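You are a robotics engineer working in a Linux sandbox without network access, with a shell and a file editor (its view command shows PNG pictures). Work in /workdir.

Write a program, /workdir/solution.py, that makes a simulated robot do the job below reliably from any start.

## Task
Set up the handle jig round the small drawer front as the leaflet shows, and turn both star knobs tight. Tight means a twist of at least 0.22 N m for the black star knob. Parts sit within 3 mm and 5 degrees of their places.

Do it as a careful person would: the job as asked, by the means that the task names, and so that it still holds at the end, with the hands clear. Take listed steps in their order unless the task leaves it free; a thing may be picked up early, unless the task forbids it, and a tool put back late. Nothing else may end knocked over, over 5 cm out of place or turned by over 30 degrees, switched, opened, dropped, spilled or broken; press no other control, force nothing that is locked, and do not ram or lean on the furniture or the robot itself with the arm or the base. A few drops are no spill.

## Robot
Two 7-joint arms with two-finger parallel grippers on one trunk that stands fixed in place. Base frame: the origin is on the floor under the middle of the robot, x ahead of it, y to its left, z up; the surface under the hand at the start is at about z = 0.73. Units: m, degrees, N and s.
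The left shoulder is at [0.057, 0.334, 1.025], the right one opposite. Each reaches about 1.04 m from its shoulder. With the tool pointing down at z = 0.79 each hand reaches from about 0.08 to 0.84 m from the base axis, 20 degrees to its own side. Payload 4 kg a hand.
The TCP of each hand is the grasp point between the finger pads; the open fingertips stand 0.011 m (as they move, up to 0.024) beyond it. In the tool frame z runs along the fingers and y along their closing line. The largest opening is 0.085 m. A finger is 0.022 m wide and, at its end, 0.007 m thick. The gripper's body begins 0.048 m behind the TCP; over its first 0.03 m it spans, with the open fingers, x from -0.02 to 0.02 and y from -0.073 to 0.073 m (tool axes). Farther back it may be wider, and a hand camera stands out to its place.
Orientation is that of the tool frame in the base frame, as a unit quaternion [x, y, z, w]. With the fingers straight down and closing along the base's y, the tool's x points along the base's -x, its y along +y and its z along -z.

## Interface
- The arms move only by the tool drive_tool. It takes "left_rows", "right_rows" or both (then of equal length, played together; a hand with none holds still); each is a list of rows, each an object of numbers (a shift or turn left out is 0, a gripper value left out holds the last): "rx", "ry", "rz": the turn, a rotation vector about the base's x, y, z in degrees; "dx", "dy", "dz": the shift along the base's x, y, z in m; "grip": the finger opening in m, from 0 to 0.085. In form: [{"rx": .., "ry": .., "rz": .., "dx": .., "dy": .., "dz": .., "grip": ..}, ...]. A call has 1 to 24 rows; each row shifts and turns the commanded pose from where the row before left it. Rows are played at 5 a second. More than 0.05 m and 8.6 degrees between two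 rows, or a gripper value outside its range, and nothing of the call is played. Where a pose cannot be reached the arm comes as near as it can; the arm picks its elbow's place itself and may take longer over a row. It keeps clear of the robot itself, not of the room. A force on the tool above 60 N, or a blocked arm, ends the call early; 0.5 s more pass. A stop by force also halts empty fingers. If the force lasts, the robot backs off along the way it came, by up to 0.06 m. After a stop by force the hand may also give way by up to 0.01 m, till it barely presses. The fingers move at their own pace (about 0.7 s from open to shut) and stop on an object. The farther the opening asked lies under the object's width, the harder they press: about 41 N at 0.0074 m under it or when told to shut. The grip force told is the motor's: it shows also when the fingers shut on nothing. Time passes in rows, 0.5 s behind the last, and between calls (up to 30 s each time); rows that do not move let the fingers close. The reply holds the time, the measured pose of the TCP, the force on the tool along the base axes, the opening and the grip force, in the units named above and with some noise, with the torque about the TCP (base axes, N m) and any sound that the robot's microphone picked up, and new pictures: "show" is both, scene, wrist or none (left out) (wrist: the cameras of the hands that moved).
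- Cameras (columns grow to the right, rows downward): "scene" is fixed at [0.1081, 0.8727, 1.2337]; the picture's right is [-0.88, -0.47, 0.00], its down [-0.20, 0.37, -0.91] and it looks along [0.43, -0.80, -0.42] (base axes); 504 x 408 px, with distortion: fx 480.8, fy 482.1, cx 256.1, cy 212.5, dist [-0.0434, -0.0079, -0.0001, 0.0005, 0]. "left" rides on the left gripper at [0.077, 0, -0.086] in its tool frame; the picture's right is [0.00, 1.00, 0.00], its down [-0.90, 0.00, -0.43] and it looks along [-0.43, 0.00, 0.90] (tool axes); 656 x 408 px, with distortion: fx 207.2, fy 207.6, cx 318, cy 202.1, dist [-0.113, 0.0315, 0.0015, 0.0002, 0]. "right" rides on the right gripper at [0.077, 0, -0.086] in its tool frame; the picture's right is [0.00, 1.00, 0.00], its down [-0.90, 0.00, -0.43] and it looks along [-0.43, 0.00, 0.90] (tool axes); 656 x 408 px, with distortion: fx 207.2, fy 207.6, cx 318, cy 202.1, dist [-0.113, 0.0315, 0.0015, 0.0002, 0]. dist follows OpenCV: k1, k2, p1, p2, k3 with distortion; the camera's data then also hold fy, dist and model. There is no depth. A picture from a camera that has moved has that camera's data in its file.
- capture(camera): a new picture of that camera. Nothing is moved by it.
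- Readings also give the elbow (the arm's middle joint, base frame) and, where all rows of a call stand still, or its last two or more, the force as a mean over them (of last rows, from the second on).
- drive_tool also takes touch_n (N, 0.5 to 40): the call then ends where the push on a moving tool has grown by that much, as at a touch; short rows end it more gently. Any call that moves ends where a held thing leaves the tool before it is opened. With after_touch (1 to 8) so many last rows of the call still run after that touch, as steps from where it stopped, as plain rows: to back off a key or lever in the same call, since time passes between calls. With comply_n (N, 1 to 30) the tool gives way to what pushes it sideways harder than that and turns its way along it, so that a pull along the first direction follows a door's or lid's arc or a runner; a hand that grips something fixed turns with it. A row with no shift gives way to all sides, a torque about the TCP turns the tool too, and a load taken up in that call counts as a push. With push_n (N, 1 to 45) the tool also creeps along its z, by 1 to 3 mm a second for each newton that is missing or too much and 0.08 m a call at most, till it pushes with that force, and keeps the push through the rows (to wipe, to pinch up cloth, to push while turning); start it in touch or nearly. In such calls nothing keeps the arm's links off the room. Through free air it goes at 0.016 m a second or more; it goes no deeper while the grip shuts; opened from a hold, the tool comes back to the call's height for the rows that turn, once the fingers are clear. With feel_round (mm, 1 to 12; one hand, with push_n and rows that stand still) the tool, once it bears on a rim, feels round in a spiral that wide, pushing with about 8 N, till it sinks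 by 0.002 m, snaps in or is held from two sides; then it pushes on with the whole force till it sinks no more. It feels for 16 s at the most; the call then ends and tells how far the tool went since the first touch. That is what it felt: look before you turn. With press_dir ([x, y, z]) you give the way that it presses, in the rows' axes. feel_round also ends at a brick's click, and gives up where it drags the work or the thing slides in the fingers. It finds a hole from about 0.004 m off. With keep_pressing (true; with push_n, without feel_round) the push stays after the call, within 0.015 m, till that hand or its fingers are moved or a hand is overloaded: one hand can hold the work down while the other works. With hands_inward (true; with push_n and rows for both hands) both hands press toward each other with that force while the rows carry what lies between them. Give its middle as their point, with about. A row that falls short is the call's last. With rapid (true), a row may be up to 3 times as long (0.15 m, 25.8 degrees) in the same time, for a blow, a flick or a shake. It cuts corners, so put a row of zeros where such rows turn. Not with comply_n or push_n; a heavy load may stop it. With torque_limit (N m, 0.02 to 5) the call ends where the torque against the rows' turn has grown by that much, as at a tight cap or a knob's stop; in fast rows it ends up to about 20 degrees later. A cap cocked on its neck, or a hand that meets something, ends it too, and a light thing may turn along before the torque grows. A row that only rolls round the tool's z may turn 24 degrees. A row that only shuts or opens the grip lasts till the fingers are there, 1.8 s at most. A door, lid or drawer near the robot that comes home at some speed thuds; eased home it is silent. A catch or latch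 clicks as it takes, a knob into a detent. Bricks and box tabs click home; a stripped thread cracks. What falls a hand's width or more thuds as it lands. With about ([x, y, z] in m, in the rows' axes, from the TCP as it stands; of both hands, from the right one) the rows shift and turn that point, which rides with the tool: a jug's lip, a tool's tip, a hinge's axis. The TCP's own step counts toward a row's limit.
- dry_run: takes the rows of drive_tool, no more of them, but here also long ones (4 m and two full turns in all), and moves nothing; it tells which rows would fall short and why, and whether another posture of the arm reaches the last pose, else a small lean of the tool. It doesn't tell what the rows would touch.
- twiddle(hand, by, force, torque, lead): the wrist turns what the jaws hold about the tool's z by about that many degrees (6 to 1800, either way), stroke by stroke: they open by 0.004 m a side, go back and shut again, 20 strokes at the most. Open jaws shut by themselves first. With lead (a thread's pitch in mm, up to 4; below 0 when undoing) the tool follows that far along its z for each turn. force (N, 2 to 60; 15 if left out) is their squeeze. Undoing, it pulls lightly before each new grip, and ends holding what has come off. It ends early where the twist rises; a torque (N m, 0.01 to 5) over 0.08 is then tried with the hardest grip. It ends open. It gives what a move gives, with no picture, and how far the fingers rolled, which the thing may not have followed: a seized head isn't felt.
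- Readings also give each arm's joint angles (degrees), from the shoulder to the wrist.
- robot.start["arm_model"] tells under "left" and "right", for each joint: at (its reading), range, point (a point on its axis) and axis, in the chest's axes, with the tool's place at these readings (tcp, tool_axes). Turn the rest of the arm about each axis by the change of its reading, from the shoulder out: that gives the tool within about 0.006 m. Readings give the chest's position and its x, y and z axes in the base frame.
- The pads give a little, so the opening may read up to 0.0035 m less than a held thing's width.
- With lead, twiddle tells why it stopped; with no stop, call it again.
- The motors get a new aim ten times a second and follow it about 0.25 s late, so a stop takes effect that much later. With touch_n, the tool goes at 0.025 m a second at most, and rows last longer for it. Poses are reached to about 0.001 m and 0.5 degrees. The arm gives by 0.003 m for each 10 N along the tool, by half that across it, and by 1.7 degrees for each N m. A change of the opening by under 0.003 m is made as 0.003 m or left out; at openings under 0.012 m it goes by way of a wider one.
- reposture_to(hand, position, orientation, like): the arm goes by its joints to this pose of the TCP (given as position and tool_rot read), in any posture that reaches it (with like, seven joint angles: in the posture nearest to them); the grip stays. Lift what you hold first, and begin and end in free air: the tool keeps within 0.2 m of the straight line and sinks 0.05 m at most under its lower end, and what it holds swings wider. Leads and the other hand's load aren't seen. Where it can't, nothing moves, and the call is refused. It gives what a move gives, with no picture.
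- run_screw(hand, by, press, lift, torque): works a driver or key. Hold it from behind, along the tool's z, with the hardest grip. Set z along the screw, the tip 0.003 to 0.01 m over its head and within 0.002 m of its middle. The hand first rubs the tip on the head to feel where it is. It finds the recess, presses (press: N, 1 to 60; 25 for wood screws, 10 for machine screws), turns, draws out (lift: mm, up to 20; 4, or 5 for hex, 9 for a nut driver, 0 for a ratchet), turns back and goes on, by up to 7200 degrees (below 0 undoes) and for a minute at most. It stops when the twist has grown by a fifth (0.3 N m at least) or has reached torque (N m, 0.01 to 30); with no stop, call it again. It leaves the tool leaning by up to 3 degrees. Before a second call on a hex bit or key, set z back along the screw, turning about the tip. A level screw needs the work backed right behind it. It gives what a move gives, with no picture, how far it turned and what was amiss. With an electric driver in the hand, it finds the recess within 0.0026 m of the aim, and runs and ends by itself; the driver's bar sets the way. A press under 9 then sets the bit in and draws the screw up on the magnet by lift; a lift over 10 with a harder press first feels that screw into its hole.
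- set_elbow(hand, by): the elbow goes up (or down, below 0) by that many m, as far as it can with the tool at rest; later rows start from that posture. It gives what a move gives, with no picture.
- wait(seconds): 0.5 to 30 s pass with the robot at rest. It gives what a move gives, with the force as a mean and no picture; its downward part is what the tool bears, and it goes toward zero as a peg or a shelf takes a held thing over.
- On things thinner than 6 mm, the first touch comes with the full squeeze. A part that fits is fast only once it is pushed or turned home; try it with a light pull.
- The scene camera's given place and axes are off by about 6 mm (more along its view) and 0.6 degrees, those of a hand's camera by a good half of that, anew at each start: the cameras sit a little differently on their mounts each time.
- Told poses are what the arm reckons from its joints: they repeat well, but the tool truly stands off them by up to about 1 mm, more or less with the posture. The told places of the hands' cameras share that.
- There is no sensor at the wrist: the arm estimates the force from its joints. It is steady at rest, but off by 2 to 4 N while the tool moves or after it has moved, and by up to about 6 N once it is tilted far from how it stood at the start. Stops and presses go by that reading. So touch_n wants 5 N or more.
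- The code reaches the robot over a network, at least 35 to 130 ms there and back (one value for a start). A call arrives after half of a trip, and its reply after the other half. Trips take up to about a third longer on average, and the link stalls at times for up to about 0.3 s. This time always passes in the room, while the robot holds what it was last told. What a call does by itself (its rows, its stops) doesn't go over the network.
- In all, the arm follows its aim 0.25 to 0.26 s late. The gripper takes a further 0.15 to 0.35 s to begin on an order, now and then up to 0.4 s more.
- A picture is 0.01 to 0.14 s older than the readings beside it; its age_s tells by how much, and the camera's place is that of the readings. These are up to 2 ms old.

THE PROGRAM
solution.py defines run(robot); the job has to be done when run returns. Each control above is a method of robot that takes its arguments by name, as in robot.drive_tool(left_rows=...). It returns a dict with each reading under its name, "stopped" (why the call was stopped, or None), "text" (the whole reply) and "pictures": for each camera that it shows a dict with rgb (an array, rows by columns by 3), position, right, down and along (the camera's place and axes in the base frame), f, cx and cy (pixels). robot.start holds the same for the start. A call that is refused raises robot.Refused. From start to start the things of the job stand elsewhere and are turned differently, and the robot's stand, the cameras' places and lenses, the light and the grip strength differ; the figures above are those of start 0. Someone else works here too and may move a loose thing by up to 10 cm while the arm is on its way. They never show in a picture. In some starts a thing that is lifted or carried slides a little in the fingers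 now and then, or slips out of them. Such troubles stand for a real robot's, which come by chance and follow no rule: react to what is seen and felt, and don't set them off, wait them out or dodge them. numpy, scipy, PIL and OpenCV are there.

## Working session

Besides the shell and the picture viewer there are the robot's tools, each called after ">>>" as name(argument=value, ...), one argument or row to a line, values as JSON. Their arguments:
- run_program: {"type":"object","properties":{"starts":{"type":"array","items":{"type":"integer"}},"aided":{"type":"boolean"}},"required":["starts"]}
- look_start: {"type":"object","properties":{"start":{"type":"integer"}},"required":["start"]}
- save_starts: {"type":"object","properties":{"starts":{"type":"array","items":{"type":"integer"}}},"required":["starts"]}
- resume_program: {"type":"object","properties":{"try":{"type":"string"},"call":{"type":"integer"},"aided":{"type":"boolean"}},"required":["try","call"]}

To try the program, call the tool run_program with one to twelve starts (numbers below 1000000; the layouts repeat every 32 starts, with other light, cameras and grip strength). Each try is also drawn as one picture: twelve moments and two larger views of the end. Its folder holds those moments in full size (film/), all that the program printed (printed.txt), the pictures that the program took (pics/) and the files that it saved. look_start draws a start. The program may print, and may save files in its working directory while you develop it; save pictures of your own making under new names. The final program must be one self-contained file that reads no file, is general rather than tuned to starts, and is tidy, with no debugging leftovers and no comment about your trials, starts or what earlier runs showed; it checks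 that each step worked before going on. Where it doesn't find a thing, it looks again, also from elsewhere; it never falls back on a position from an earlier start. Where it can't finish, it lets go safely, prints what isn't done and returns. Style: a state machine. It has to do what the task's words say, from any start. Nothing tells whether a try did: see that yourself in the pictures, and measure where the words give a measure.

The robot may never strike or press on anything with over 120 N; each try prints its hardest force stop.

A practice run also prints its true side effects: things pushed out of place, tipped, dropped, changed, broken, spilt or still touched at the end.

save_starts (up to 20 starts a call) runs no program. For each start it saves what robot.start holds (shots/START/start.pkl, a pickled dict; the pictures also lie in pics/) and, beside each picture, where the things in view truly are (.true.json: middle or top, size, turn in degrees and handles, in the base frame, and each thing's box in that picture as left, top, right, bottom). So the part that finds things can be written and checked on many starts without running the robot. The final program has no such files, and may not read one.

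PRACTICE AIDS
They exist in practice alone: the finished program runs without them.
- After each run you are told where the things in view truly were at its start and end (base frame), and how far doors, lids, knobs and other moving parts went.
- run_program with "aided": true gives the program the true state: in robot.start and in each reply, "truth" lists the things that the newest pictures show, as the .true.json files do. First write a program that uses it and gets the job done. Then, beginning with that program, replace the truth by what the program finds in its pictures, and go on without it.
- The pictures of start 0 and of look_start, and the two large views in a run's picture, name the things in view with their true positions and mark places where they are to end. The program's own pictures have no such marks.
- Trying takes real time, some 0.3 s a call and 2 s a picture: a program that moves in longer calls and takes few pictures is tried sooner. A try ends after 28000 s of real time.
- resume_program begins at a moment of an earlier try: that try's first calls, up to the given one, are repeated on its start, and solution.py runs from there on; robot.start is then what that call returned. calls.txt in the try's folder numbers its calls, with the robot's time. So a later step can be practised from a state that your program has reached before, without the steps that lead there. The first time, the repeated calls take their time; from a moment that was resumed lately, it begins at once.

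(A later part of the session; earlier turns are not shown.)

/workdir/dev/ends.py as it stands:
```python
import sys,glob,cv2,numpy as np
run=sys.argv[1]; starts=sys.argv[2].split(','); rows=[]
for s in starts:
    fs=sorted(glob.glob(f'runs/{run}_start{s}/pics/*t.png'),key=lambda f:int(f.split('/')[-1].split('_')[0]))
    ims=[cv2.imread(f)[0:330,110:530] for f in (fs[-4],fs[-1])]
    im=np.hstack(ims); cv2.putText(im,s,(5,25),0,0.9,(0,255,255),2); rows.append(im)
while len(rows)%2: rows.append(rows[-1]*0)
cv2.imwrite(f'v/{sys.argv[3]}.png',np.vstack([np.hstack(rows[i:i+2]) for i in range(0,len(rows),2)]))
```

View /workdir/v/recov.png

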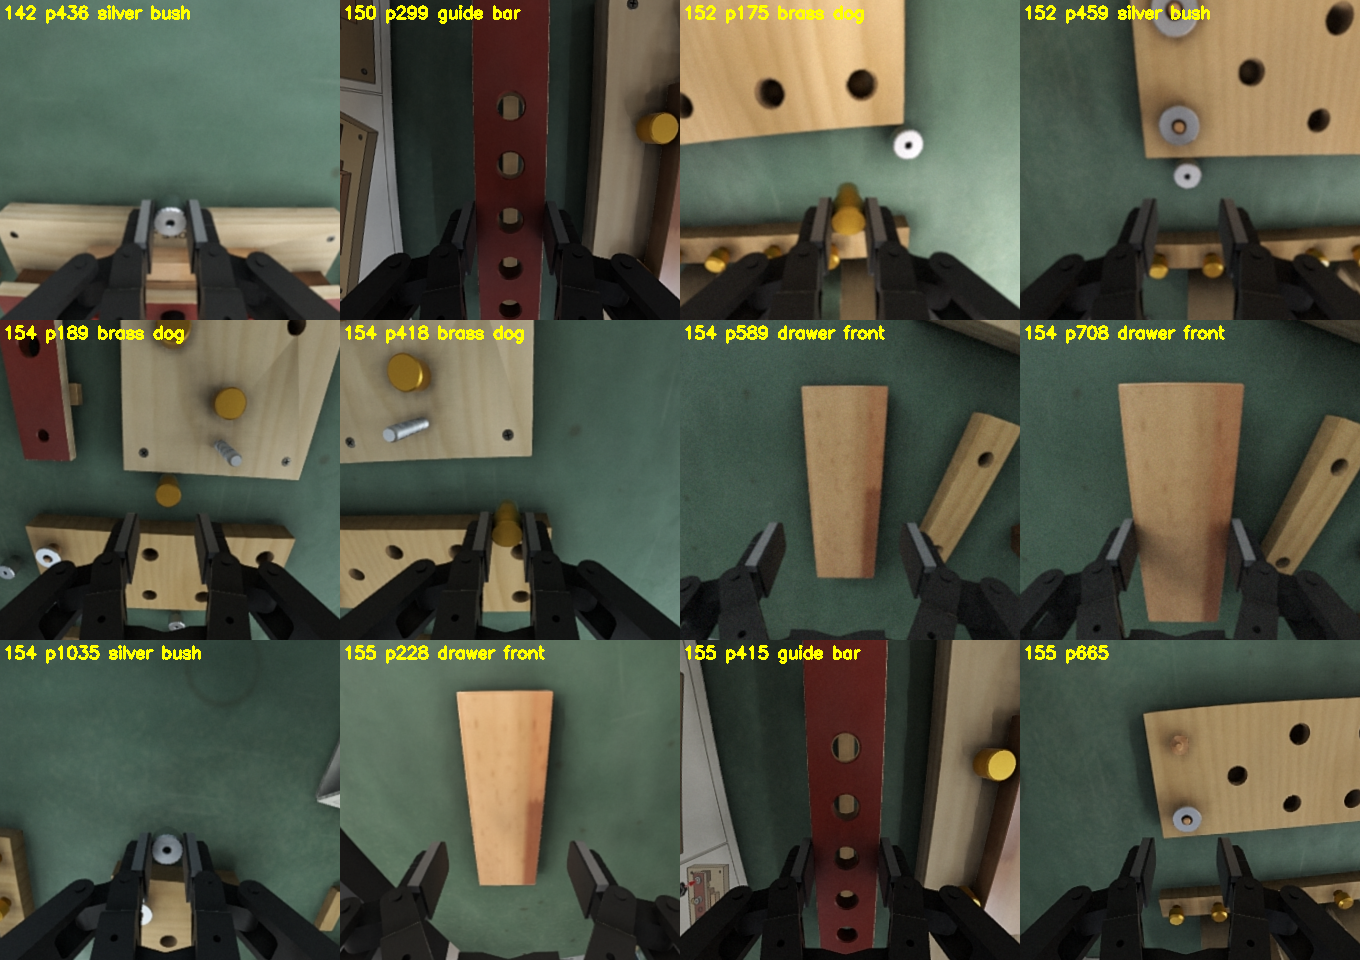

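>>> run_program(
  starts=[159,160,161,162,163,164,165,166,167,168,169,170],
)

```text
start 159: the program ran to its end; ended at 1170 s after 455 calls; force stops 0; side effects: none; picture: runs/063_start159/film.png
truly, at the start (base frame, m): brass dog middle [0.692, 0.29, 0.747], turned 10.0 degrees; brass dog middle [0.465, 0.061, 0.747], turned -117.0 degrees; brass dog middle [0.808, 0.295, 0.747], turned 123.0 degrees; brass dog middle [0.617, 0.33, 0.747], turned -21.0 degrees; silver drill bush middle [0.481, 0.287, 0.741], turned 83.0 degrees; silver drill bush middle [0.647, 0.127, 0.741], turned 161.0 degrees; black drill bush middle [0.467, -0.046, 0.74], turned 86.0 degrees; small drawer front middle [0.541, -0.36, 0.739], turned -83.0 degrees; dowelled fence middle [0.654, -0.256, 0.746], turned 68.0 degrees; red guide bar middle [0.725, -0.04, 0.746], turned -90.0 degrees; spacer block middle [0.416, -0.148, 0.739], turned -165.0 degrees; thick washer middle [0.735, 0.255, 0.766], turned -90.0 degrees; spacer block middle [0.88, -0.297, 0.739], turned 16.0 degrees; thick washer middle [0.735, 0.195, 0.766], turned -90.0 degrees; black star knob middle [0.726, -0.252, 0.74], turned 85.0 degrees; black star knob middle [0.746, -0.355, 0.74], turned 120.0 degrees
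truly, at the end (base frame, m): brass dog middle [0.629, 0.015, 0.753], turned -133.0 degrees; brass dog middle [0.628, -0.095, 0.753], turned 88.0 degrees; silver drill bush middle [0.59, 0.024, 0.785], turned 55.0 degrees; silver drill bush middle [0.59, -0.104, 0.785], turned 142.0 degrees; black drill bush middle [0.589, -0.04, 0.785], turned -63.0 degrees; small drawer front middle [0.59, -0.039, 0.763], turned -90.0 degrees; dowelled fence middle [0.551, -0.04, 0.756], turned 90.0 degrees; red guide bar middle [0.589, -0.04, 0.779], turned -90.0 degrees; spacer block middle [0.59, -0.164, 0.763], turned -180.0 degrees; spacer block middle [0.59, 0.086, 0.763], turned 90.0 degrees; thick washer middle [0.59, -0.164, 0.786], turned -127.0 degrees; black star knob middle [0.59, -0.165, 0.799], turned 84.0 degrees; black star knob middle [0.59, 0.085, 0.799], turned 154.0 degrees; brass knob middle [0.51, 0.385, 0.753], turned 90.0 degrees; dark drawer middle [0.53, 0.453, 0.774], turned -90.0 degrees; brass knob middle [0.56, 0.385, 0.753], turned 90.0 degrees
The star knob did not go in.
The jig is set up and both knobs are tight.

start 160: the program ran to its end; ended at 1288 s after 542 calls; force stops 0; side effects: none; picture: runs/063_start160/film.png
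truly, at the start (base frame, m): brass dog middle [0.433, 0.217, 0.747], turned 97.0 degrees; brass dog middle [0.355, 0.353, 0.747], turned -34.0 degrees; brass dog middle [0.747, 0.405, 0.747], turned -141.0 degrees; brass dog middle [0.434, 0.057, 0.747], turned -116.0 degrees; silver drill bush middle [0.456, 0.318, 0.741], turned 78.0 degrees; silver drill bush middle [0.455, 0.179, 0.741], turned 7.0 degrees; black drill bush middle [0.431, 0.27, 0.741], turned -174.0 degrees; small drawer front middle [0.46, -0.165, 0.739], turned -166.0 degrees; dowelled fence middle [0.603, -0.21, 0.749], turned -90.0 degrees; red guide bar middle [0.725, 0.06, 0.746], turned -90.0 degrees; spacer block middle [0.806, -0.317, 0.739], turned 66.0 degrees; thick washer middle [0.735, 0.355, 0.766], turned -90.0 degrees; spacer block middle [0.751, -0.136, 0.739], turned -57.0 degrees; thick washer middle [0.735, 0.295, 0.766], turned -90.0 degrees; black star knob middle [0.681, -0.138, 0.74], turned 97.0 degrees; black star knob middle [0.802, -0.255, 0.74], turned 76.0 degrees
truly, at the end (base frame, m): brass dog middle [0.629, 0.115, 0.753], turned -165.0 degrees; brass dog middle [0.629, 0.005, 0.753], turned -111.0 degrees; silver drill bush middle [0.591, -0.005, 0.785], turned 50.0 degrees; silver drill bush middle [0.591, 0.124, 0.785], turned 6.0 degrees; black drill bush middle [0.591, 0.059, 0.785], turned 175.0 degrees; small drawer front middle [0.59, 0.059, 0.763], turned -90.0 degrees; dowelled fence middle [0.551, 0.06, 0.756], turned -90.0 degrees; red guide bar middle [0.591, 0.059, 0.779], turned -90.0 degrees; spacer block middle [0.59, -0.065, 0.763], turned 0.0 degrees; thick washer middle [0.59, -0.066, 0.786], turned -129.0 degrees; spacer block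 middle [0.59, 0.184, 0.763], turned 0.0 degrees; black star knob middle [0.59, -0.065, 0.799], turned 81.0 degrees; black star knob middle [0.59, 0.185, 0.799], turned 150.0 degrees; brass knob middle [0.51, 0.485, 0.753], turned 90.0 degrees; dark drawer middle [0.53, 0.553, 0.774], turned -90.0 degrees; brass knob middle [0.61, 0.485, 0.753], turned 90.0 degrees
The black bush was not held as it should be.
The jig is set up and both knobs are tight.

start 161: the program ran to its end; ended at 1096 s after 424 calls; force stops 0; side effects: none; picture: runs/063_start161/film.png
truly, at the start (base frame, m): brass dog middle [0.43, 0.305, 0.747], turned 155.0 degrees; brass dog middle [0.432, 0.107, 0.747], turned 30.0 degrees; brass dog middle [0.391, 0.378, 0.747], turned -42.0 degrees; brass dog middle [0.444, 0.171, 0.747], turned 6.0 degrees; silver drill bush middle [0.474, 0.398, 0.741], turned -49.0 degrees; silver drill bush middle [0.617, 0.259, 0.741], turned 6.0 degrees; black drill bush middle [0.512, 0.253, 0.741], turned -110.0 degrees; small drawer front middle [0.389, -0.257, 0.739], turned 178.0 degrees; dowelled fence middle [0.472, -0.047, 0.746], turned 89.0 degrees; red guide bar middle [0.725, 0.06, 0.746], turned -90.0 degrees; spacer block middle [0.454, -0.17, 0.739], turned 132.0 degrees; thick washer middle [0.735, 0.355, 0.766], turned -90.0 degrees; spacer block middle [0.722, -0.189, 0.739], turned -119.0 degrees; thick washer middle [0.735, 0.295, 0.766], turned -90.0 degrees; black star knob middle [0.798, -0.178, 0.74], turned 110.0 degrees; black star knob middle [0.721, -0.338, 0.74], turned -160.0 degrees
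truly, at the end (base frame, m): brass dog middle [0.629, 0.006, 0.753], turned 124.0 degrees; brass dog middle [0.629, 0.115, 0.753], turned 14.0 degrees; silver drill bush middle [0.59, 0.124, 0.785], turned -85.0 degrees; silver drill bush middle [0.591, -0.004, 0.785], turned -10.0 degrees; black drill bush middle [0.591, 0.06, 0.785], turned -124.0 degrees; small drawer front middle [0.591, 0.06, 0.763], turned -90.0 degrees; dowelled fence middle [0.551, 0.06, 0.756], turned 90.0 degrees; red guide bar middle [0.591, 0.06, 0.779], turned -90.0 degrees; spacer block middle [0.591, 0.185, 0.763], turned 90.0 degrees; thick washer middle [0.59, -0.065, 0.786], turned -133.0 degrees; spacer block middle [0.591, -0.065, 0.763], turned -90.0 degrees; black star knob middle [0.59, 0.185, 0.799], turned 154.0 degrees; black star knob middle [0.59, -0.065, 0.799], turned -135.0 degrees; brass knob middle [0.51, 0.485, 0.753], turned 90.0 degrees; dark drawer middle [0.53, 0.553, 0.774], turned -90.0 degrees; brass knob middle [0.56, 0.485, 0.753], turned 90.0 degrees
The jig is set up and both knobs are tight.

start 162: the program ran to its end; ended at 1550 s after 670 calls; force stops 0; side effects: none; picture: runs/063_start162/film.png
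truly, at the start (base frame, m): brass dog middle [0.497, 0.14, 0.747], turned 173.0 degrees; brass dog middle [0.481, 0.204, 0.747], turned 127.0 degrees; brass dog middle [0.39, 0.366, 0.747], turned 91.0 degrees; brass dog middle [0.388, 0.257, 0.747], turned 1.0 degrees; silver drill bush middle [0.792, 0.353, 0.741], turned 143.0 degrees; silver drill bush middle [0.673, 0.133, 0.741], turned 146.0 degrees; black drill bush middle [0.539, 0.223, 0.741], turned 17.0 degrees; small drawer front middle [0.523, -0.261, 0.739], turned -83.0 degrees; dowelled fence middle [0.422, -0.106, 0.746], turned 151.0 degrees; red guide bar middle [0.725, 0.06, 0.746], turned -90.0 degrees; spacer block middle [0.43, 0.098, 0.739], turned 128.0 degrees; thick washer middle [0.735, 0.355, 0.766], turned -90.0 degrees; spacer block middle [0.755, -0.313, 0.739], turned 1.0 degrees; thick washer middle [0.735, 0.295, 0.766], turned -90.0 degrees; black star knob middle [0.669, -0.169, 0.74], turned 102.0 degrees; black star knob middle [0.817, -0.222, 0.74], turned -138.0 degrees
truly, at the end (base frame, m): brass dog middle [0.629, 0.115, 0.753], turned 168.0 degrees; brass dog middle [0.629, 0.005, 0.753], turned 123.0 degrees; silver drill bush middle [0.591, 0.123, 0.785], turned 120.0 degrees; silver drill bush middle [0.591, -0.005, 0.785], turned 122.0 degrees; black drill bush middle [0.591, 0.059, 0.785], turned -79.0 degrees; small drawer front middle [0.591, 0.06, 0.763], turned -90.0 degrees; dowelled fence middle [0.551, 0.06, 0.756], turned 90.0 degrees; red guide bar middle [0.591, 0.059, 0.779], turned -90.0 degrees; spacer block middle [0.59, -0.064, 0.763], turned 90.0 degrees; thick washer middle [0.59, -0.065, 0.786], turned -133.0 degrees; black star knob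 middle [0.59, -0.065, 0.799], turned 78.0 degrees; black star knob middle [0.59, 0.185, 0.799], turned -64.0 degrees; brass knob middle [0.51, 0.485, 0.753], turned 90.0 degrees; dark drawer middle [0.53, 0.553, 0.774], turned -90.0 degrees; brass knob middle [0.56, 0.485, 0.753], turned 90.0 degrees; brass knob middle [0.61, 0.485, 0.753], turned 90.0 degrees
The brass dog was not held as it should be.
The drawer front was not held as it should be.
The jig is set up and both knobs are tight.

start 163: the program ran to its end; ended at 1120 s after 438 calls; force stops 0; side effects: none; picture: runs/063_start163/film.png
truly, at the start (base frame, m): brass dog middle [0.761, 0.249, 0.747], turned 22.0 degrees; brass dog middle [0.605, 0.43, 0.747], turned -68.0 degrees; brass dog middle [0.45, 0.186, 0.747], turned -109.0 degrees; brass dog middle [0.451, 0.108, 0.747], turned 89.0 degrees; silver drill bush middle [0.463, 0.294, 0.741], turned -120.0 degrees; silver drill bush middle [0.503, 0.214, 0.741], turned -107.0 degrees; black drill bush middle [0.6, 0.239, 0.741], turned -107.0 degrees; small drawer front middle [0.385, -0.115, 0.739], turned -166.0 degrees; dowelled fence middle [0.729, -0.336, 0.746], turned -21.0 degrees; red guide bar middle [0.72, 0.075, 0.746], turned -77.0 degrees; spacer block middle [0.554, -0.14, 0.739], turned -2.0 degrees; thick washer middle [0.735, 0.355, 0.766], turned -90.0 degrees; spacer block middle [0.655, -0.191, 0.739], turned 150.0 degrees; thick washer middle [0.735, 0.295, 0.766], turned -90.0 degrees; black star knob middle [0.759, -0.166, 0.74], turned 84.0 degrees; black star knob middle [0.735, -0.231, 0.74], turned 151.0 degrees
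truly, at the end (base frame, m): brass dog middle [0.629, 0.005, 0.753], turned -107.0 degrees; brass dog middle [0.629, 0.115, 0.753], turned 93.0 degrees; silver drill bush middle [0.589, 0.124, 0.785], turned -134.0 degrees; silver drill bush middle [0.589, -0.005, 0.785], turned -130.0 degrees; black drill bush middle [0.59, 0.059, 0.785], turned -124.0 degrees; small drawer front middle [0.59, 0.06, 0.763], turned -90.0 degrees; dowelled fence middle [0.551, 0.06, 0.756], turned 90.0 degrees; red guide bar middle [0.589, 0.059, 0.779], turned -90.0 degrees; thick washer middle [0.59, -0.065, 0.786], turned -136.0 degrees; spacer block middle [0.591, 0.186, 0.763], turned 90.0 degrees; black star knob middle [0.59, 0.185, 0.799], turned -85.0 degrees; black star knob middle [0.59, -0.065, 0.799], turned 80.0 degrees; brass knob middle [0.51, 0.485, 0.753], turned 90.0 degrees; dark drawer middle [0.53, 0.553, 0.774], turned -90.0 degrees; brass knob middle [0.56, 0.485, 0.753], turned 90.0 degrees; brass knob middle [0.61, 0.485, 0.753], turned 90.0 degrees
The jig is set up and both knobs are tight.

start 164: the program ran to its end; ended at 1183 s after 455 calls; force stops 0; side effects: none; picture: runs/063_start164/film.png
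truly, at the start (base frame, m): brass dog middle [0.421, 0.076, 0.747], turned 138.0 degrees; brass dog middle [0.621, 0.19, 0.747], turned 75.0 degrees; brass dog middle [0.325, 0.116, 0.747], turned 58.0 degrees; brass dog middle [0.835, 0.275, 0.747], turned -165.0 degrees; silver drill bush middle [0.516, 0.19, 0.741], turned 61.0 degrees; silver drill bush middle [0.487, 0.131, 0.74], turned -89.0 degrees; black drill bush middle [0.688, 0.209, 0.741], turned -73.0 degrees; small drawer front middle [0.421, -0.145, 0.739], turned -63.0 degrees; dowelled fence middle [0.679, -0.263, 0.746], turned 90.0 degrees; red guide bar middle [0.73, 0.012, 0.746], turned -91.0 degrees; spacer block middle [0.817, -0.356, 0.739], turned -3.0 degrees; thick washer middle [0.735, 0.305, 0.766], turned -90.0 degrees; spacer block middle [0.73, -0.344, 0.739], turned -172.0 degrees; thick washer middle [0.735, 0.245, 0.766], turned -90.0 degrees; black star knob middle [0.731, -0.176, 0.74], turned -152.0 degrees; black star knob middle [0.759, -0.255, 0.74], turned 112.0 degrees
truly, at the end (base frame, m): brass dog middle [0.628, -0.044, 0.753], turned 134.0 degrees; brass dog middle [0.628, 0.065, 0.753], turned 59.0 degrees; silver drill bush middle [0.591, 0.073, 0.785], turned 51.0 degrees; silver drill bush middle [0.591, -0.055, 0.785], turned 98.0 degrees; black drill bush middle [0.591, 0.009, 0.785], turned -105.0 degrees; small drawer front middle [0.59, 0.01, 0.763], turned -90.0 degrees; dowelled fence middle [0.551, 0.01, 0.756], turned 90.0 degrees; red guide bar middle [0.591, 0.009, 0.779], turned -90.0 degrees; spacer block middle [0.59, 0.136, 0.763], turned 90.0 degrees; thick washer middle [0.59, -0.115, 0.786], turned -130.0 degrees; spacer block middle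 [0.589, -0.115, 0.763], turned -180.0 degrees; black star knob middle [0.59, -0.115, 0.799], turned -136.0 degrees; black star knob middle [0.59, 0.135, 0.799], turned 152.0 degrees; dark drawer middle [0.53, 0.503, 0.774], turned -90.0 degrees; brass knob middle [0.61, 0.435, 0.753], turned 90.0 degrees; pale drawer middle [0.62, 0.503, 0.774], turned -90.0 degrees
The jig is set up and both knobs are tight.

start 165: the program ran to its end; ended at 1528 s after 629 calls; force stops 0; side effects: none; picture: runs/063_start165/film.png
truly, at the start (base frame, m): brass dog middle [0.67, 0.418, 0.74], turned -172.0 degrees; brass dog middle [0.412, 0.049, 0.747], turned -111.0 degrees; brass dog middle [0.68, 0.151, 0.747], turned -3.0 degrees; brass dog middle [0.507, -0.023, 0.747], turned 155.0 degrees; silver drill bush middle [0.483, 0.248, 0.741], turned 112.0 degrees; silver drill bush middle [0.487, 0.434, 0.741], turned -123.0 degrees; black drill bush middle [0.452, 0.382, 0.741], turned 53.0 degrees; small drawer front middle [0.434, -0.188, 0.739], turned -32.0 degrees; dowelled fence middle [0.651, -0.307, 0.746], turned 95.0 degrees; red guide bar middle [0.725, 0.06, 0.746], turned -90.0 degrees; spacer block middle [0.535, -0.352, 0.739], turned 30.0 degrees; thick washer middle [0.735, 0.355, 0.766], turned -90.0 degrees; spacer block middle [0.716, -0.375, 0.739], turned -96.0 degrees; thick washer middle [0.735, 0.295, 0.766], turned -90.0 degrees; black star knob middle [0.661, -0.117, 0.74], turned 96.0 degrees; black star knob middle [0.717, -0.296, 0.74], turned 29.0 degrees
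truly, at the end (base frame, m): brass dog middle [0.629, 0.005, 0.753], turned -124.0 degrees; brass dog middle [0.629, 0.115, 0.753], turned 171.0 degrees; silver drill bush middle [0.591, -0.004, 0.785], turned 144.0 degrees; silver drill bush middle [0.591, 0.123, 0.785], turned -158.0 degrees; black drill bush middle [0.591, 0.059, 0.785], turned 16.0 degrees; small drawer front middle [0.59, 0.06, 0.763], turned -90.0 degrees; dowelled fence middle [0.551, 0.061, 0.756], turned 90.0 degrees; red guide bar middle [0.591, 0.06, 0.779], turned -90.0 degrees; spacer block middle [0.591, 0.185, 0.763], turned 0.0 degrees; thick washer middle [0.591, -0.064, 0.786], turned -141.0 degrees; spacer block middle [0.59, -0.064, 0.763], turned -90.0 degrees; black star knob middle [0.59, 0.185, 0.799], turned 82.0 degrees; black star knob middle [0.59, -0.065, 0.799], turned 9.0 degrees; brass knob middle [0.51, 0.485, 0.753], turned 90.0 degrees; dark drawer middle [0.53, 0.553, 0.774], turned -90.0 degrees; brass knob middle [0.56, 0.485, 0.753], turned 90.0 degrees
The brass dog was not held as it should be.
The brass dog has been moved to where there is more room.
The jig is set up and both knobs are tight.

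start 166: the program ran to its end; ended at 1196 s after 476 calls; force stops 0; side effects: none; picture: runs/063_start166/film.png
truly, at the start (base frame, m): brass dog middle [0.716, 0.33, 0.747], turned 120.0 degrees; brass dog middle [0.398, 0.162, 0.747], turned 61.0 degrees; brass dog middle [0.663, 0.319, 0.747], turned 54.0 degrees; brass dog middle [0.455, 0.022, 0.747], turned -88.0 degrees; silver drill bush middle [0.478, 0.326, 0.741], turned -178.0 degrees; silver drill bush middle [0.43, 0.103, 0.741], turned -49.0 degrees; black drill bush middle [0.687, -0.001, 0.74], turned 88.0 degrees; small drawer front middle [0.443, -0.33, 0.739], turned -135.0 degrees; dowelled fence middle [0.399, -0.19, 0.746], turned 174.0 degrees; red guide bar middle [0.725, -0.04, 0.746], turned -90.0 degrees; spacer block middle [0.441, -0.068, 0.739], turned 54.0 degrees; thick washer middle [0.735, 0.255, 0.766], turned -90.0 degrees; spacer block middle [0.729, -0.402, 0.739], turned 27.0 degrees; thick washer middle [0.735, 0.195, 0.766], turned -90.0 degrees; black star knob middle [0.734, -0.28, 0.74], turned 53.0 degrees; black star knob middle [0.824, -0.347, 0.74], turned 101.0 degrees
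truly, at the end (base frame, m): brass dog middle [0.629, -0.095, 0.753], turned -6.0 degrees; brass dog middle [0.628, 0.015, 0.753], turned -92.0 degrees; silver drill bush middle [0.591, -0.104, 0.785], turned 141.0 degrees; silver drill bush middle [0.591, 0.024, 0.785], turned -55.0 degrees; black drill bush middle [0.591, -0.039, 0.785], turned 61.0 degrees; small drawer front middle [0.59, -0.04, 0.763], turned -90.0 degrees; dowelled fence middle [0.551, -0.04, 0.756], turned -90.0 degrees; red guide bar middle [0.591, -0.04, 0.779], turned -90.0 degrees; spacer block middle [0.591, 0.085, 0.763], turned 90.0 degrees; spacer block middle [0.59, -0.164, 0.763], turned 1.0 degrees; thick washer middle [0.59, -0.164, 0.786], turned -75.0 degrees; black star knob middle [0.59, -0.165, 0.799], turned 9.0 degrees; black star knob middle [0.59, 0.085, 0.799], turned 149.0 degrees; brass knob middle [0.51, 0.385, 0.753], turned 90.0 degrees; dark drawer middle [0.53, 0.453, 0.774], turned -90.0 degrees; brass knob middle [0.56, 0.385, 0.753], turned 90.0 degrees
The black bush has been moved to where there is more room.
The jig is set up and both knobs are tight.

start 167: the program ran to its end; ended at 1279 s after 533 calls; force stops 0; side effects: none; picture: runs/063_start167/film.png
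truly, at the start (base frame, m): brass dog middle [0.712, 0.142, 0.747], turned 178.0 degrees; brass dog middle [0.455, 0.332, 0.747], turned 32.0 degrees; brass dog middle [0.383, 0.103, 0.747], turned -86.0 degrees; brass dog middle [0.712, 0.297, 0.747], turned -24.0 degrees; silver drill bush middle [0.652, 0.141, 0.741], turned -13.0 degrees; silver drill bush middle [0.491, 0.09, 0.741], turned 97.0 degrees; black drill bush middle [0.427, 0.231, 0.741], turned 170.0 degrees; small drawer front middle [0.529, -0.288, 0.739], turned -87.0 degrees; dowelled fence middle [0.603, -0.31, 0.749], turned -90.0 degrees; red guide bar middle [0.724, -0.038, 0.746], turned -86.0 degrees; spacer block middle [0.339, -0.254, 0.739], turned 131.0 degrees; thick washer middle [0.735, 0.255, 0.766], turned -90.0 degrees; spacer block middle [0.751, -0.361, 0.739], turned -151.0 degrees; thick washer middle [0.735, 0.195, 0.766], turned -90.0 degrees; black star knob middle [0.703, -0.26, 0.74], turned 80.0 degrees; black star knob middle [0.829, -0.313, 0.74], turned 142.0 degrees
truly, at the end (base frame, m): brass dog middle [0.629, 0.015, 0.753], turned 164.0 degrees; brass dog middle [0.628, -0.094, 0.753], turned -32.0 degrees; silver drill bush middle [0.59, 0.024, 0.785], turned -22.0 degrees; silver drill bush middle [0.59, -0.105, 0.785], turned 83.0 degrees; black drill bush middle [0.591, -0.04, 0.785], turned 148.0 degrees; small drawer front middle [0.59, -0.04, 0.763], turned -90.0 degrees; dowelled fence middle [0.551, -0.04, 0.756], turned -90.0 degrees; red guide bar middle [0.59, -0.04, 0.779], turned -90.0 degrees; thick washer middle [0.59, -0.165, 0.786], turned -158.0 degrees; spacer block middle [0.59, -0.164, 0.763], turned -90.0 degrees; black star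 knob middle [0.59, -0.165, 0.799], turned 82.0 degrees; black star knob middle [0.59, 0.085, 0.799], turned 154.0 degrees; brass knob middle [0.51, 0.385, 0.753], turned 90.0 degrees; dark drawer middle [0.53, 0.453, 0.774], turned -90.0 degrees; brass knob middle [0.56, 0.385, 0.753], turned 90.0 degrees; pale drawer middle [0.53, 0.545, 0.774], turned -90.0 degrees
The fingers did not close on the silver bush.
The jig is set up and both knobs are tight.

start 168: the program ran to its end; ended at 1127 s after 430 calls; force stops 0; side effects: none; picture: runs/063_start168/film.png
truly, at the start (base frame, m): brass dog middle [0.531, 0.161, 0.747], turned 13.0 degrees; brass dog middle [0.388, 0.073, 0.747], turned 68.0 degrees; brass dog middle [0.625, 0.316, 0.747], turned 108.0 degrees; brass dog middle [0.686, 0.317, 0.747], turned 157.0 degrees; silver drill bush middle [0.465, 0.168, 0.741], turned -146.0 degrees; silver drill bush middle [0.468, 0.232, 0.741], turned -141.0 degrees; black drill bush middle [0.812, 0.225, 0.741], turned 145.0 degrees; small drawer front middle [0.398, -0.179, 0.739], turned 4.0 degrees; dowelled fence middle [0.66, -0.317, 0.746], turned 63.0 degrees; red guide bar middle [0.725, -0.039, 0.746], turned -93.0 degrees; spacer block middle [0.671, -0.439, 0.739], turned 178.0 degrees; thick washer middle [0.735, 0.255, 0.766], turned -90.0 degrees; spacer block middle [0.833, -0.319, 0.739], turned -5.0 degrees; thick washer middle [0.735, 0.195, 0.766], turned -90.0 degrees; black star knob middle [0.767, -0.226, 0.74], turned 95.0 degrees; black star knob middle [0.765, -0.335, 0.74], turned 117.0 degrees
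truly, at the end (base frame, m): brass dog middle [0.629, 0.015, 0.753], turned 48.0 degrees; brass dog middle [0.629, -0.094, 0.753], turned 87.0 degrees; silver drill bush middle [0.589, 0.024, 0.785], turned -161.0 degrees; silver drill bush middle [0.589, -0.104, 0.785], turned -176.0 degrees; black drill bush middle [0.59, -0.039, 0.785], turned 124.0 degrees; small drawer front middle [0.59, -0.041, 0.763], turned 90.0 degrees; dowelled fence middle [0.551, -0.04, 0.756], turned 90.0 degrees; red guide bar middle [0.59, -0.04, 0.779], turned -90.0 degrees; spacer block middle [0.591, -0.164, 0.763], turned -89.0 degrees; spacer block middle [0.59, 0.086, 0.763], turned 90.0 degrees; thick washer middle [0.59, -0.164, 0.786], turned -125.0 degrees; black star knob middle [0.59, 0.085, 0.799], turned 81.0 degrees; black star knob middle [0.59, -0.165, 0.799], turned 81.0 degrees; brass knob middle [0.51, 0.385, 0.753], turned 90.0 degrees; dark drawer middle [0.53, 0.453, 0.774], turned -90.0 degrees; brass knob middle [0.56, 0.385, 0.753], turned 90.0 degrees
The jig is set up and both knobs are tight.

start 169: the program ran to its end; ended at 1261 s after 534 calls; force stops 0; side effects: none; picture: runs/063_start169/film.png
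truly, at the start (base frame, m): brass dog middle [0.556, 0.317, 0.747], turned 141.0 degrees; brass dog middle [0.386, 0.135, 0.747], turned 102.0 degrees; brass dog middle [0.867, 0.232, 0.747], turned 61.0 degrees; brass dog middle [0.665, 0.128, 0.747], turned -121.0 degrees; silver drill bush middle [0.825, 0.195, 0.741], turned -9.0 degrees; silver drill bush middle [0.671, 0.301, 0.741], turned 65.0 degrees; black drill bush middle [0.559, 0.157, 0.741], turned -135.0 degrees; small drawer front middle [0.424, -0.307, 0.739], turned -34.0 degrees; dowelled fence middle [0.654, -0.345, 0.746], turned -96.0 degrees; red guide bar middle [0.726, -0.02, 0.746], turned -86.0 degrees; spacer block middle [0.458, -0.15, 0.739], turned -76.0 degrees; thick washer middle [0.735, 0.255, 0.766], turned -90.0 degrees; spacer block middle [0.659, -0.226, 0.739], turned -40.0 degrees; thick washer middle [0.735, 0.195, 0.766], turned -90.0 degrees; black star knob middle [0.735, -0.247, 0.74], turned 94.0 degrees; black star knob middle [0.716, -0.384, 0.74], turned -1.0 degrees
truly, at the end (base frame, m): brass dog middle [0.629, 0.015, 0.753], turned 107.0 degrees; brass dog middle [0.59, 0.056, 0.753], turned 135.0 degrees; brass dog middle [0.629, -0.095, 0.753], turned -154.0 degrees; silver drill bush middle [0.591, -0.105, 0.785], turned -31.0 degrees; silver drill bush middle [0.59, 0.024, 0.785], turned 36.0 degrees; black drill bush middle [0.591, -0.04, 0.785], turned -151.0 degrees; small drawer front middle [0.591, -0.04, 0.763], turned -90.0 degrees; dowelled fence middle [0.552, -0.04, 0.756], turned -90.0 degrees; red guide bar middle [0.59, -0.04, 0.779], turned -90.0 degrees; spacer block middle [0.59, -0.164, 0.763], turned -90.0 degrees; thick washer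 middle [0.59, 0.085, 0.786], turned -111.0 degrees; spacer block middle [0.591, 0.086, 0.763], turned 0.0 degrees; thick washer middle [0.59, -0.165, 0.786], turned -124.0 degrees; black star knob middle [0.59, 0.085, 0.799], turned 81.0 degrees; black star knob middle [0.59, -0.165, 0.799], turned 6.0 degrees; brass knob middle [0.51, 0.385, 0.753], turned 90.0 degrees
The fingers did not close on the spacer block.
The jig is set up and both knobs are tight.

start 170: the program ran to its end; ended at 1309 s after 541 calls; force stops 0; side effects: none; picture: runs/063_start170/film.png
truly, at the start (base frame, m): brass dog middle [0.437, 0.37, 0.747], turned 60.0 degrees; brass dog middle [0.453, 0.457, 0.747], turned -109.0 degrees; brass dog middle [0.88, 0.305, 0.747], turned 90.0 degrees; brass dog middle [0.443, 0.279, 0.747], turned 128.0 degrees; silver drill bush middle [0.476, 0.22, 0.741], turned -171.0 degrees; silver drill bush middle [0.49, 0.051, 0.741], turned -24.0 degrees; black drill bush middle [0.654, 0.247, 0.741], turned 38.0 degrees; small drawer front middle [0.467, -0.247, 0.739], turned 100.0 degrees; dowelled fence middle [0.716, -0.326, 0.746], turned -10.0 degrees; red guide bar middle [0.721, 0.056, 0.746], turned -90.0 degrees; spacer block middle [0.669, -0.222, 0.739], turned -85.0 degrees; thick washer middle [0.735, 0.355, 0.766], turned -90.0 degrees; spacer block middle [0.825, -0.237, 0.739], turned -166.0 degrees; thick washer middle [0.735, 0.295, 0.766], turned -90.0 degrees; black star knob middle [0.736, -0.149, 0.74], turned 97.0 degrees; black star knob middle [0.753, -0.265, 0.74], turned 82.0 degrees
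truly, at the end (base frame, m): brass dog middle [0.629, 0.115, 0.753], turned -142.0 degrees; brass dog middle [0.629, 0.005, 0.753], turned 95.0 degrees; silver drill bush middle [0.589, 0.124, 0.785], turned -171.0 degrees; silver drill bush middle [0.589, -0.005, 0.785], turned -43.0 degrees; black drill bush middle [0.59, 0.059, 0.785], turned 14.0 degrees; small drawer front middle [0.59, 0.06, 0.763], turned 90.0 degrees; dowelled fence middle [0.551, 0.06, 0.756], turned 90.0 degrees; red guide bar middle [0.589, 0.059, 0.779], turned -90.0 degrees; spacer block middle [0.59, -0.064, 0.763], turned -90.0 degrees; spacer block middle [0.591, 0.185, 0.763], turned -89.0 degrees; thick washer middle [0.59, -0.065, 0.786], turned -121.0 degrees; black star knob middle [0.59, 0.185, 0.799], turned 150.0 degrees; black star knob middle [0.59, -0.065, 0.799], turned 76.0 degrees; brass knob middle [0.51, 0.485, 0.753], turned 90.0 degrees; dark drawer middle [0.53, 0.553, 0.774], turned -90.0 degrees; brass knob middle [0.56, 0.485, 0.753], turned 90.0 degrees
Things round the brass dog are not where they were.
The jig is set up and both knobs are tight.
```

```bash
cd /workdir && python dev/ends.py 063 159,160,161,162,163,164 e063a && python dev/ends.py 063 165,166,167,168,169,170 e063b && cat runs/06[123]_start*/printed.txt | sed -E 's/(brass dog|silver bush|black bush|drawer front|guide bar|washer|spacer block|star knob|fence)/X/' | sort | uniq -c; grep -l "not held" runs/06[123]_start*/printed.txt | wc -l; for s in 160 162 165; do grep -A3 -B1 wait runs/063_start$s/calls.txt | awk '{printf "%s/%s ",$2,$4}'; echo; done; for d in runs/06[123]_start*; do cmp -s $d/solution.py solution.py || echo differs $d; done; cmp solution.py dev/final_v3.py && echo final
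```

```text
      2 The X did not go in.
      4 The X has been moved to where there is more room.
      1 The X is not seen to sit in its place.
     16 The X was not held as it should be.
      4 The fingers did not close on the X.
     36 The jig is set up and both knobs are tight.
      8 Things round the X are not where they were.
8
543.8/drive_tool 545.9/wait 547.3/drive_tool 548.7/drive_tool 550.5/drive_tool 
205.4/drive_tool 207.6/wait 209.2/drive_tool 210.6/drive_tool 213.2/drive_tool / 552.1/drive_tool 554.2/wait 555.9/drive_tool 557.3/drive_tool 561.3/drive_tool 
359.2/drive_tool 361.4/wait 362.8/drive_tool 364.2/drive_tool 367.4/drive_tool 
final
```

View /workdir/v/e063a.png

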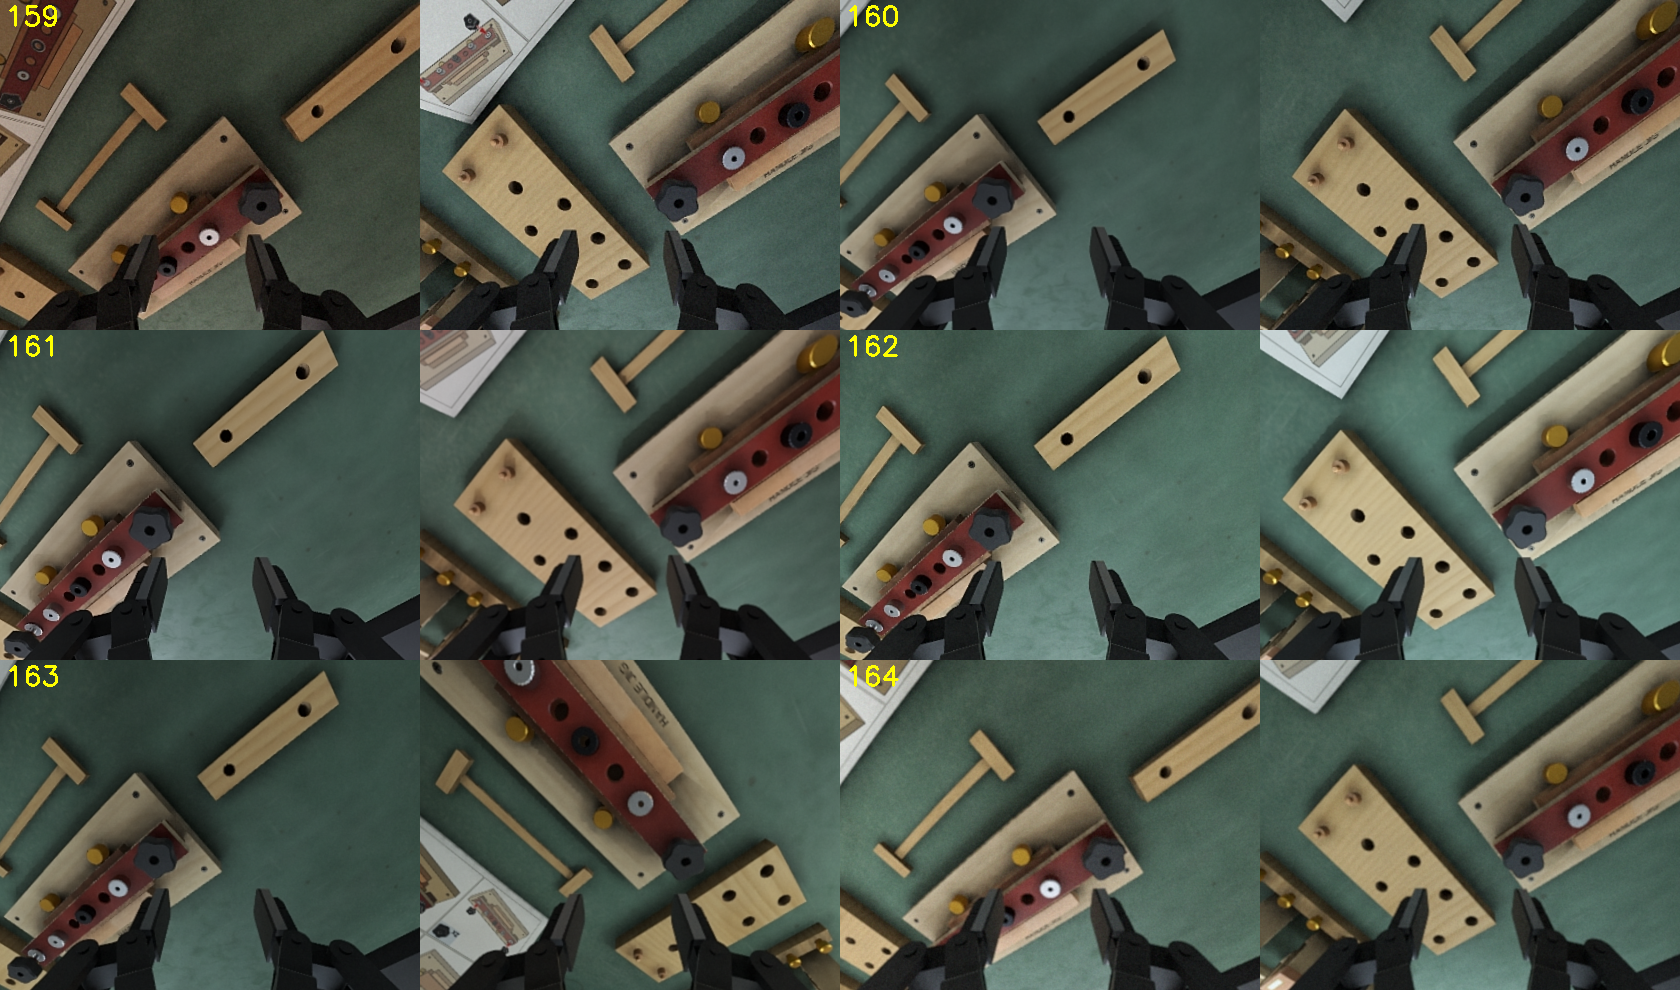

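View /workdir/v/e063b.png

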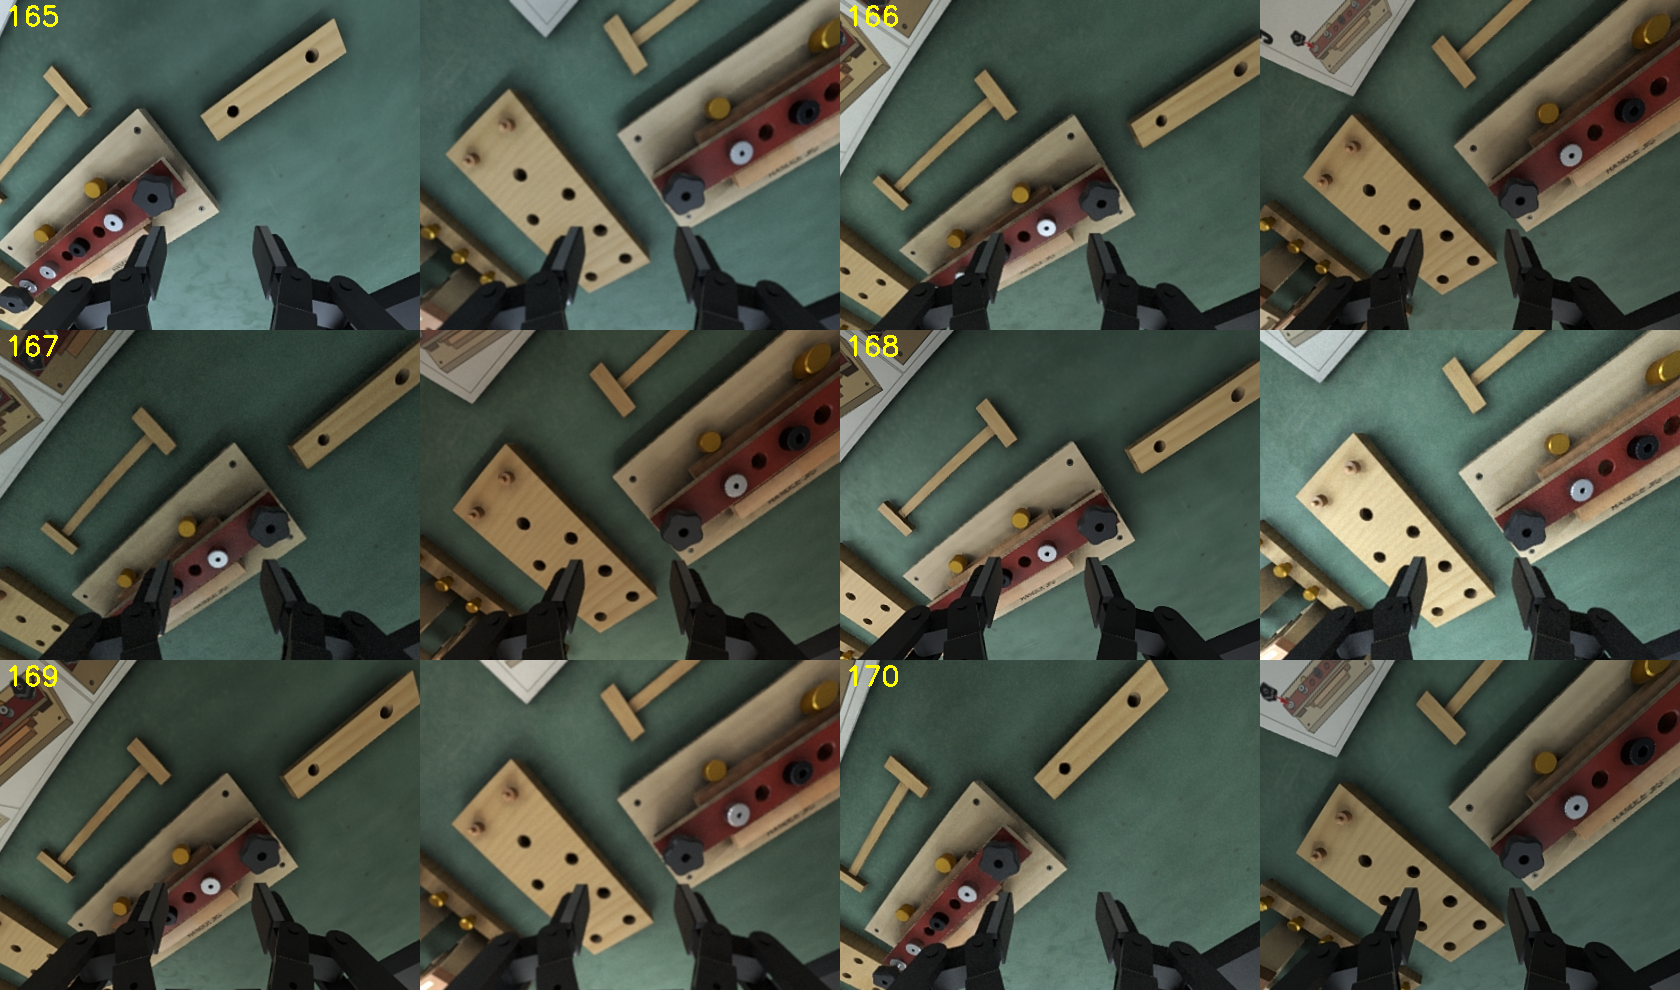

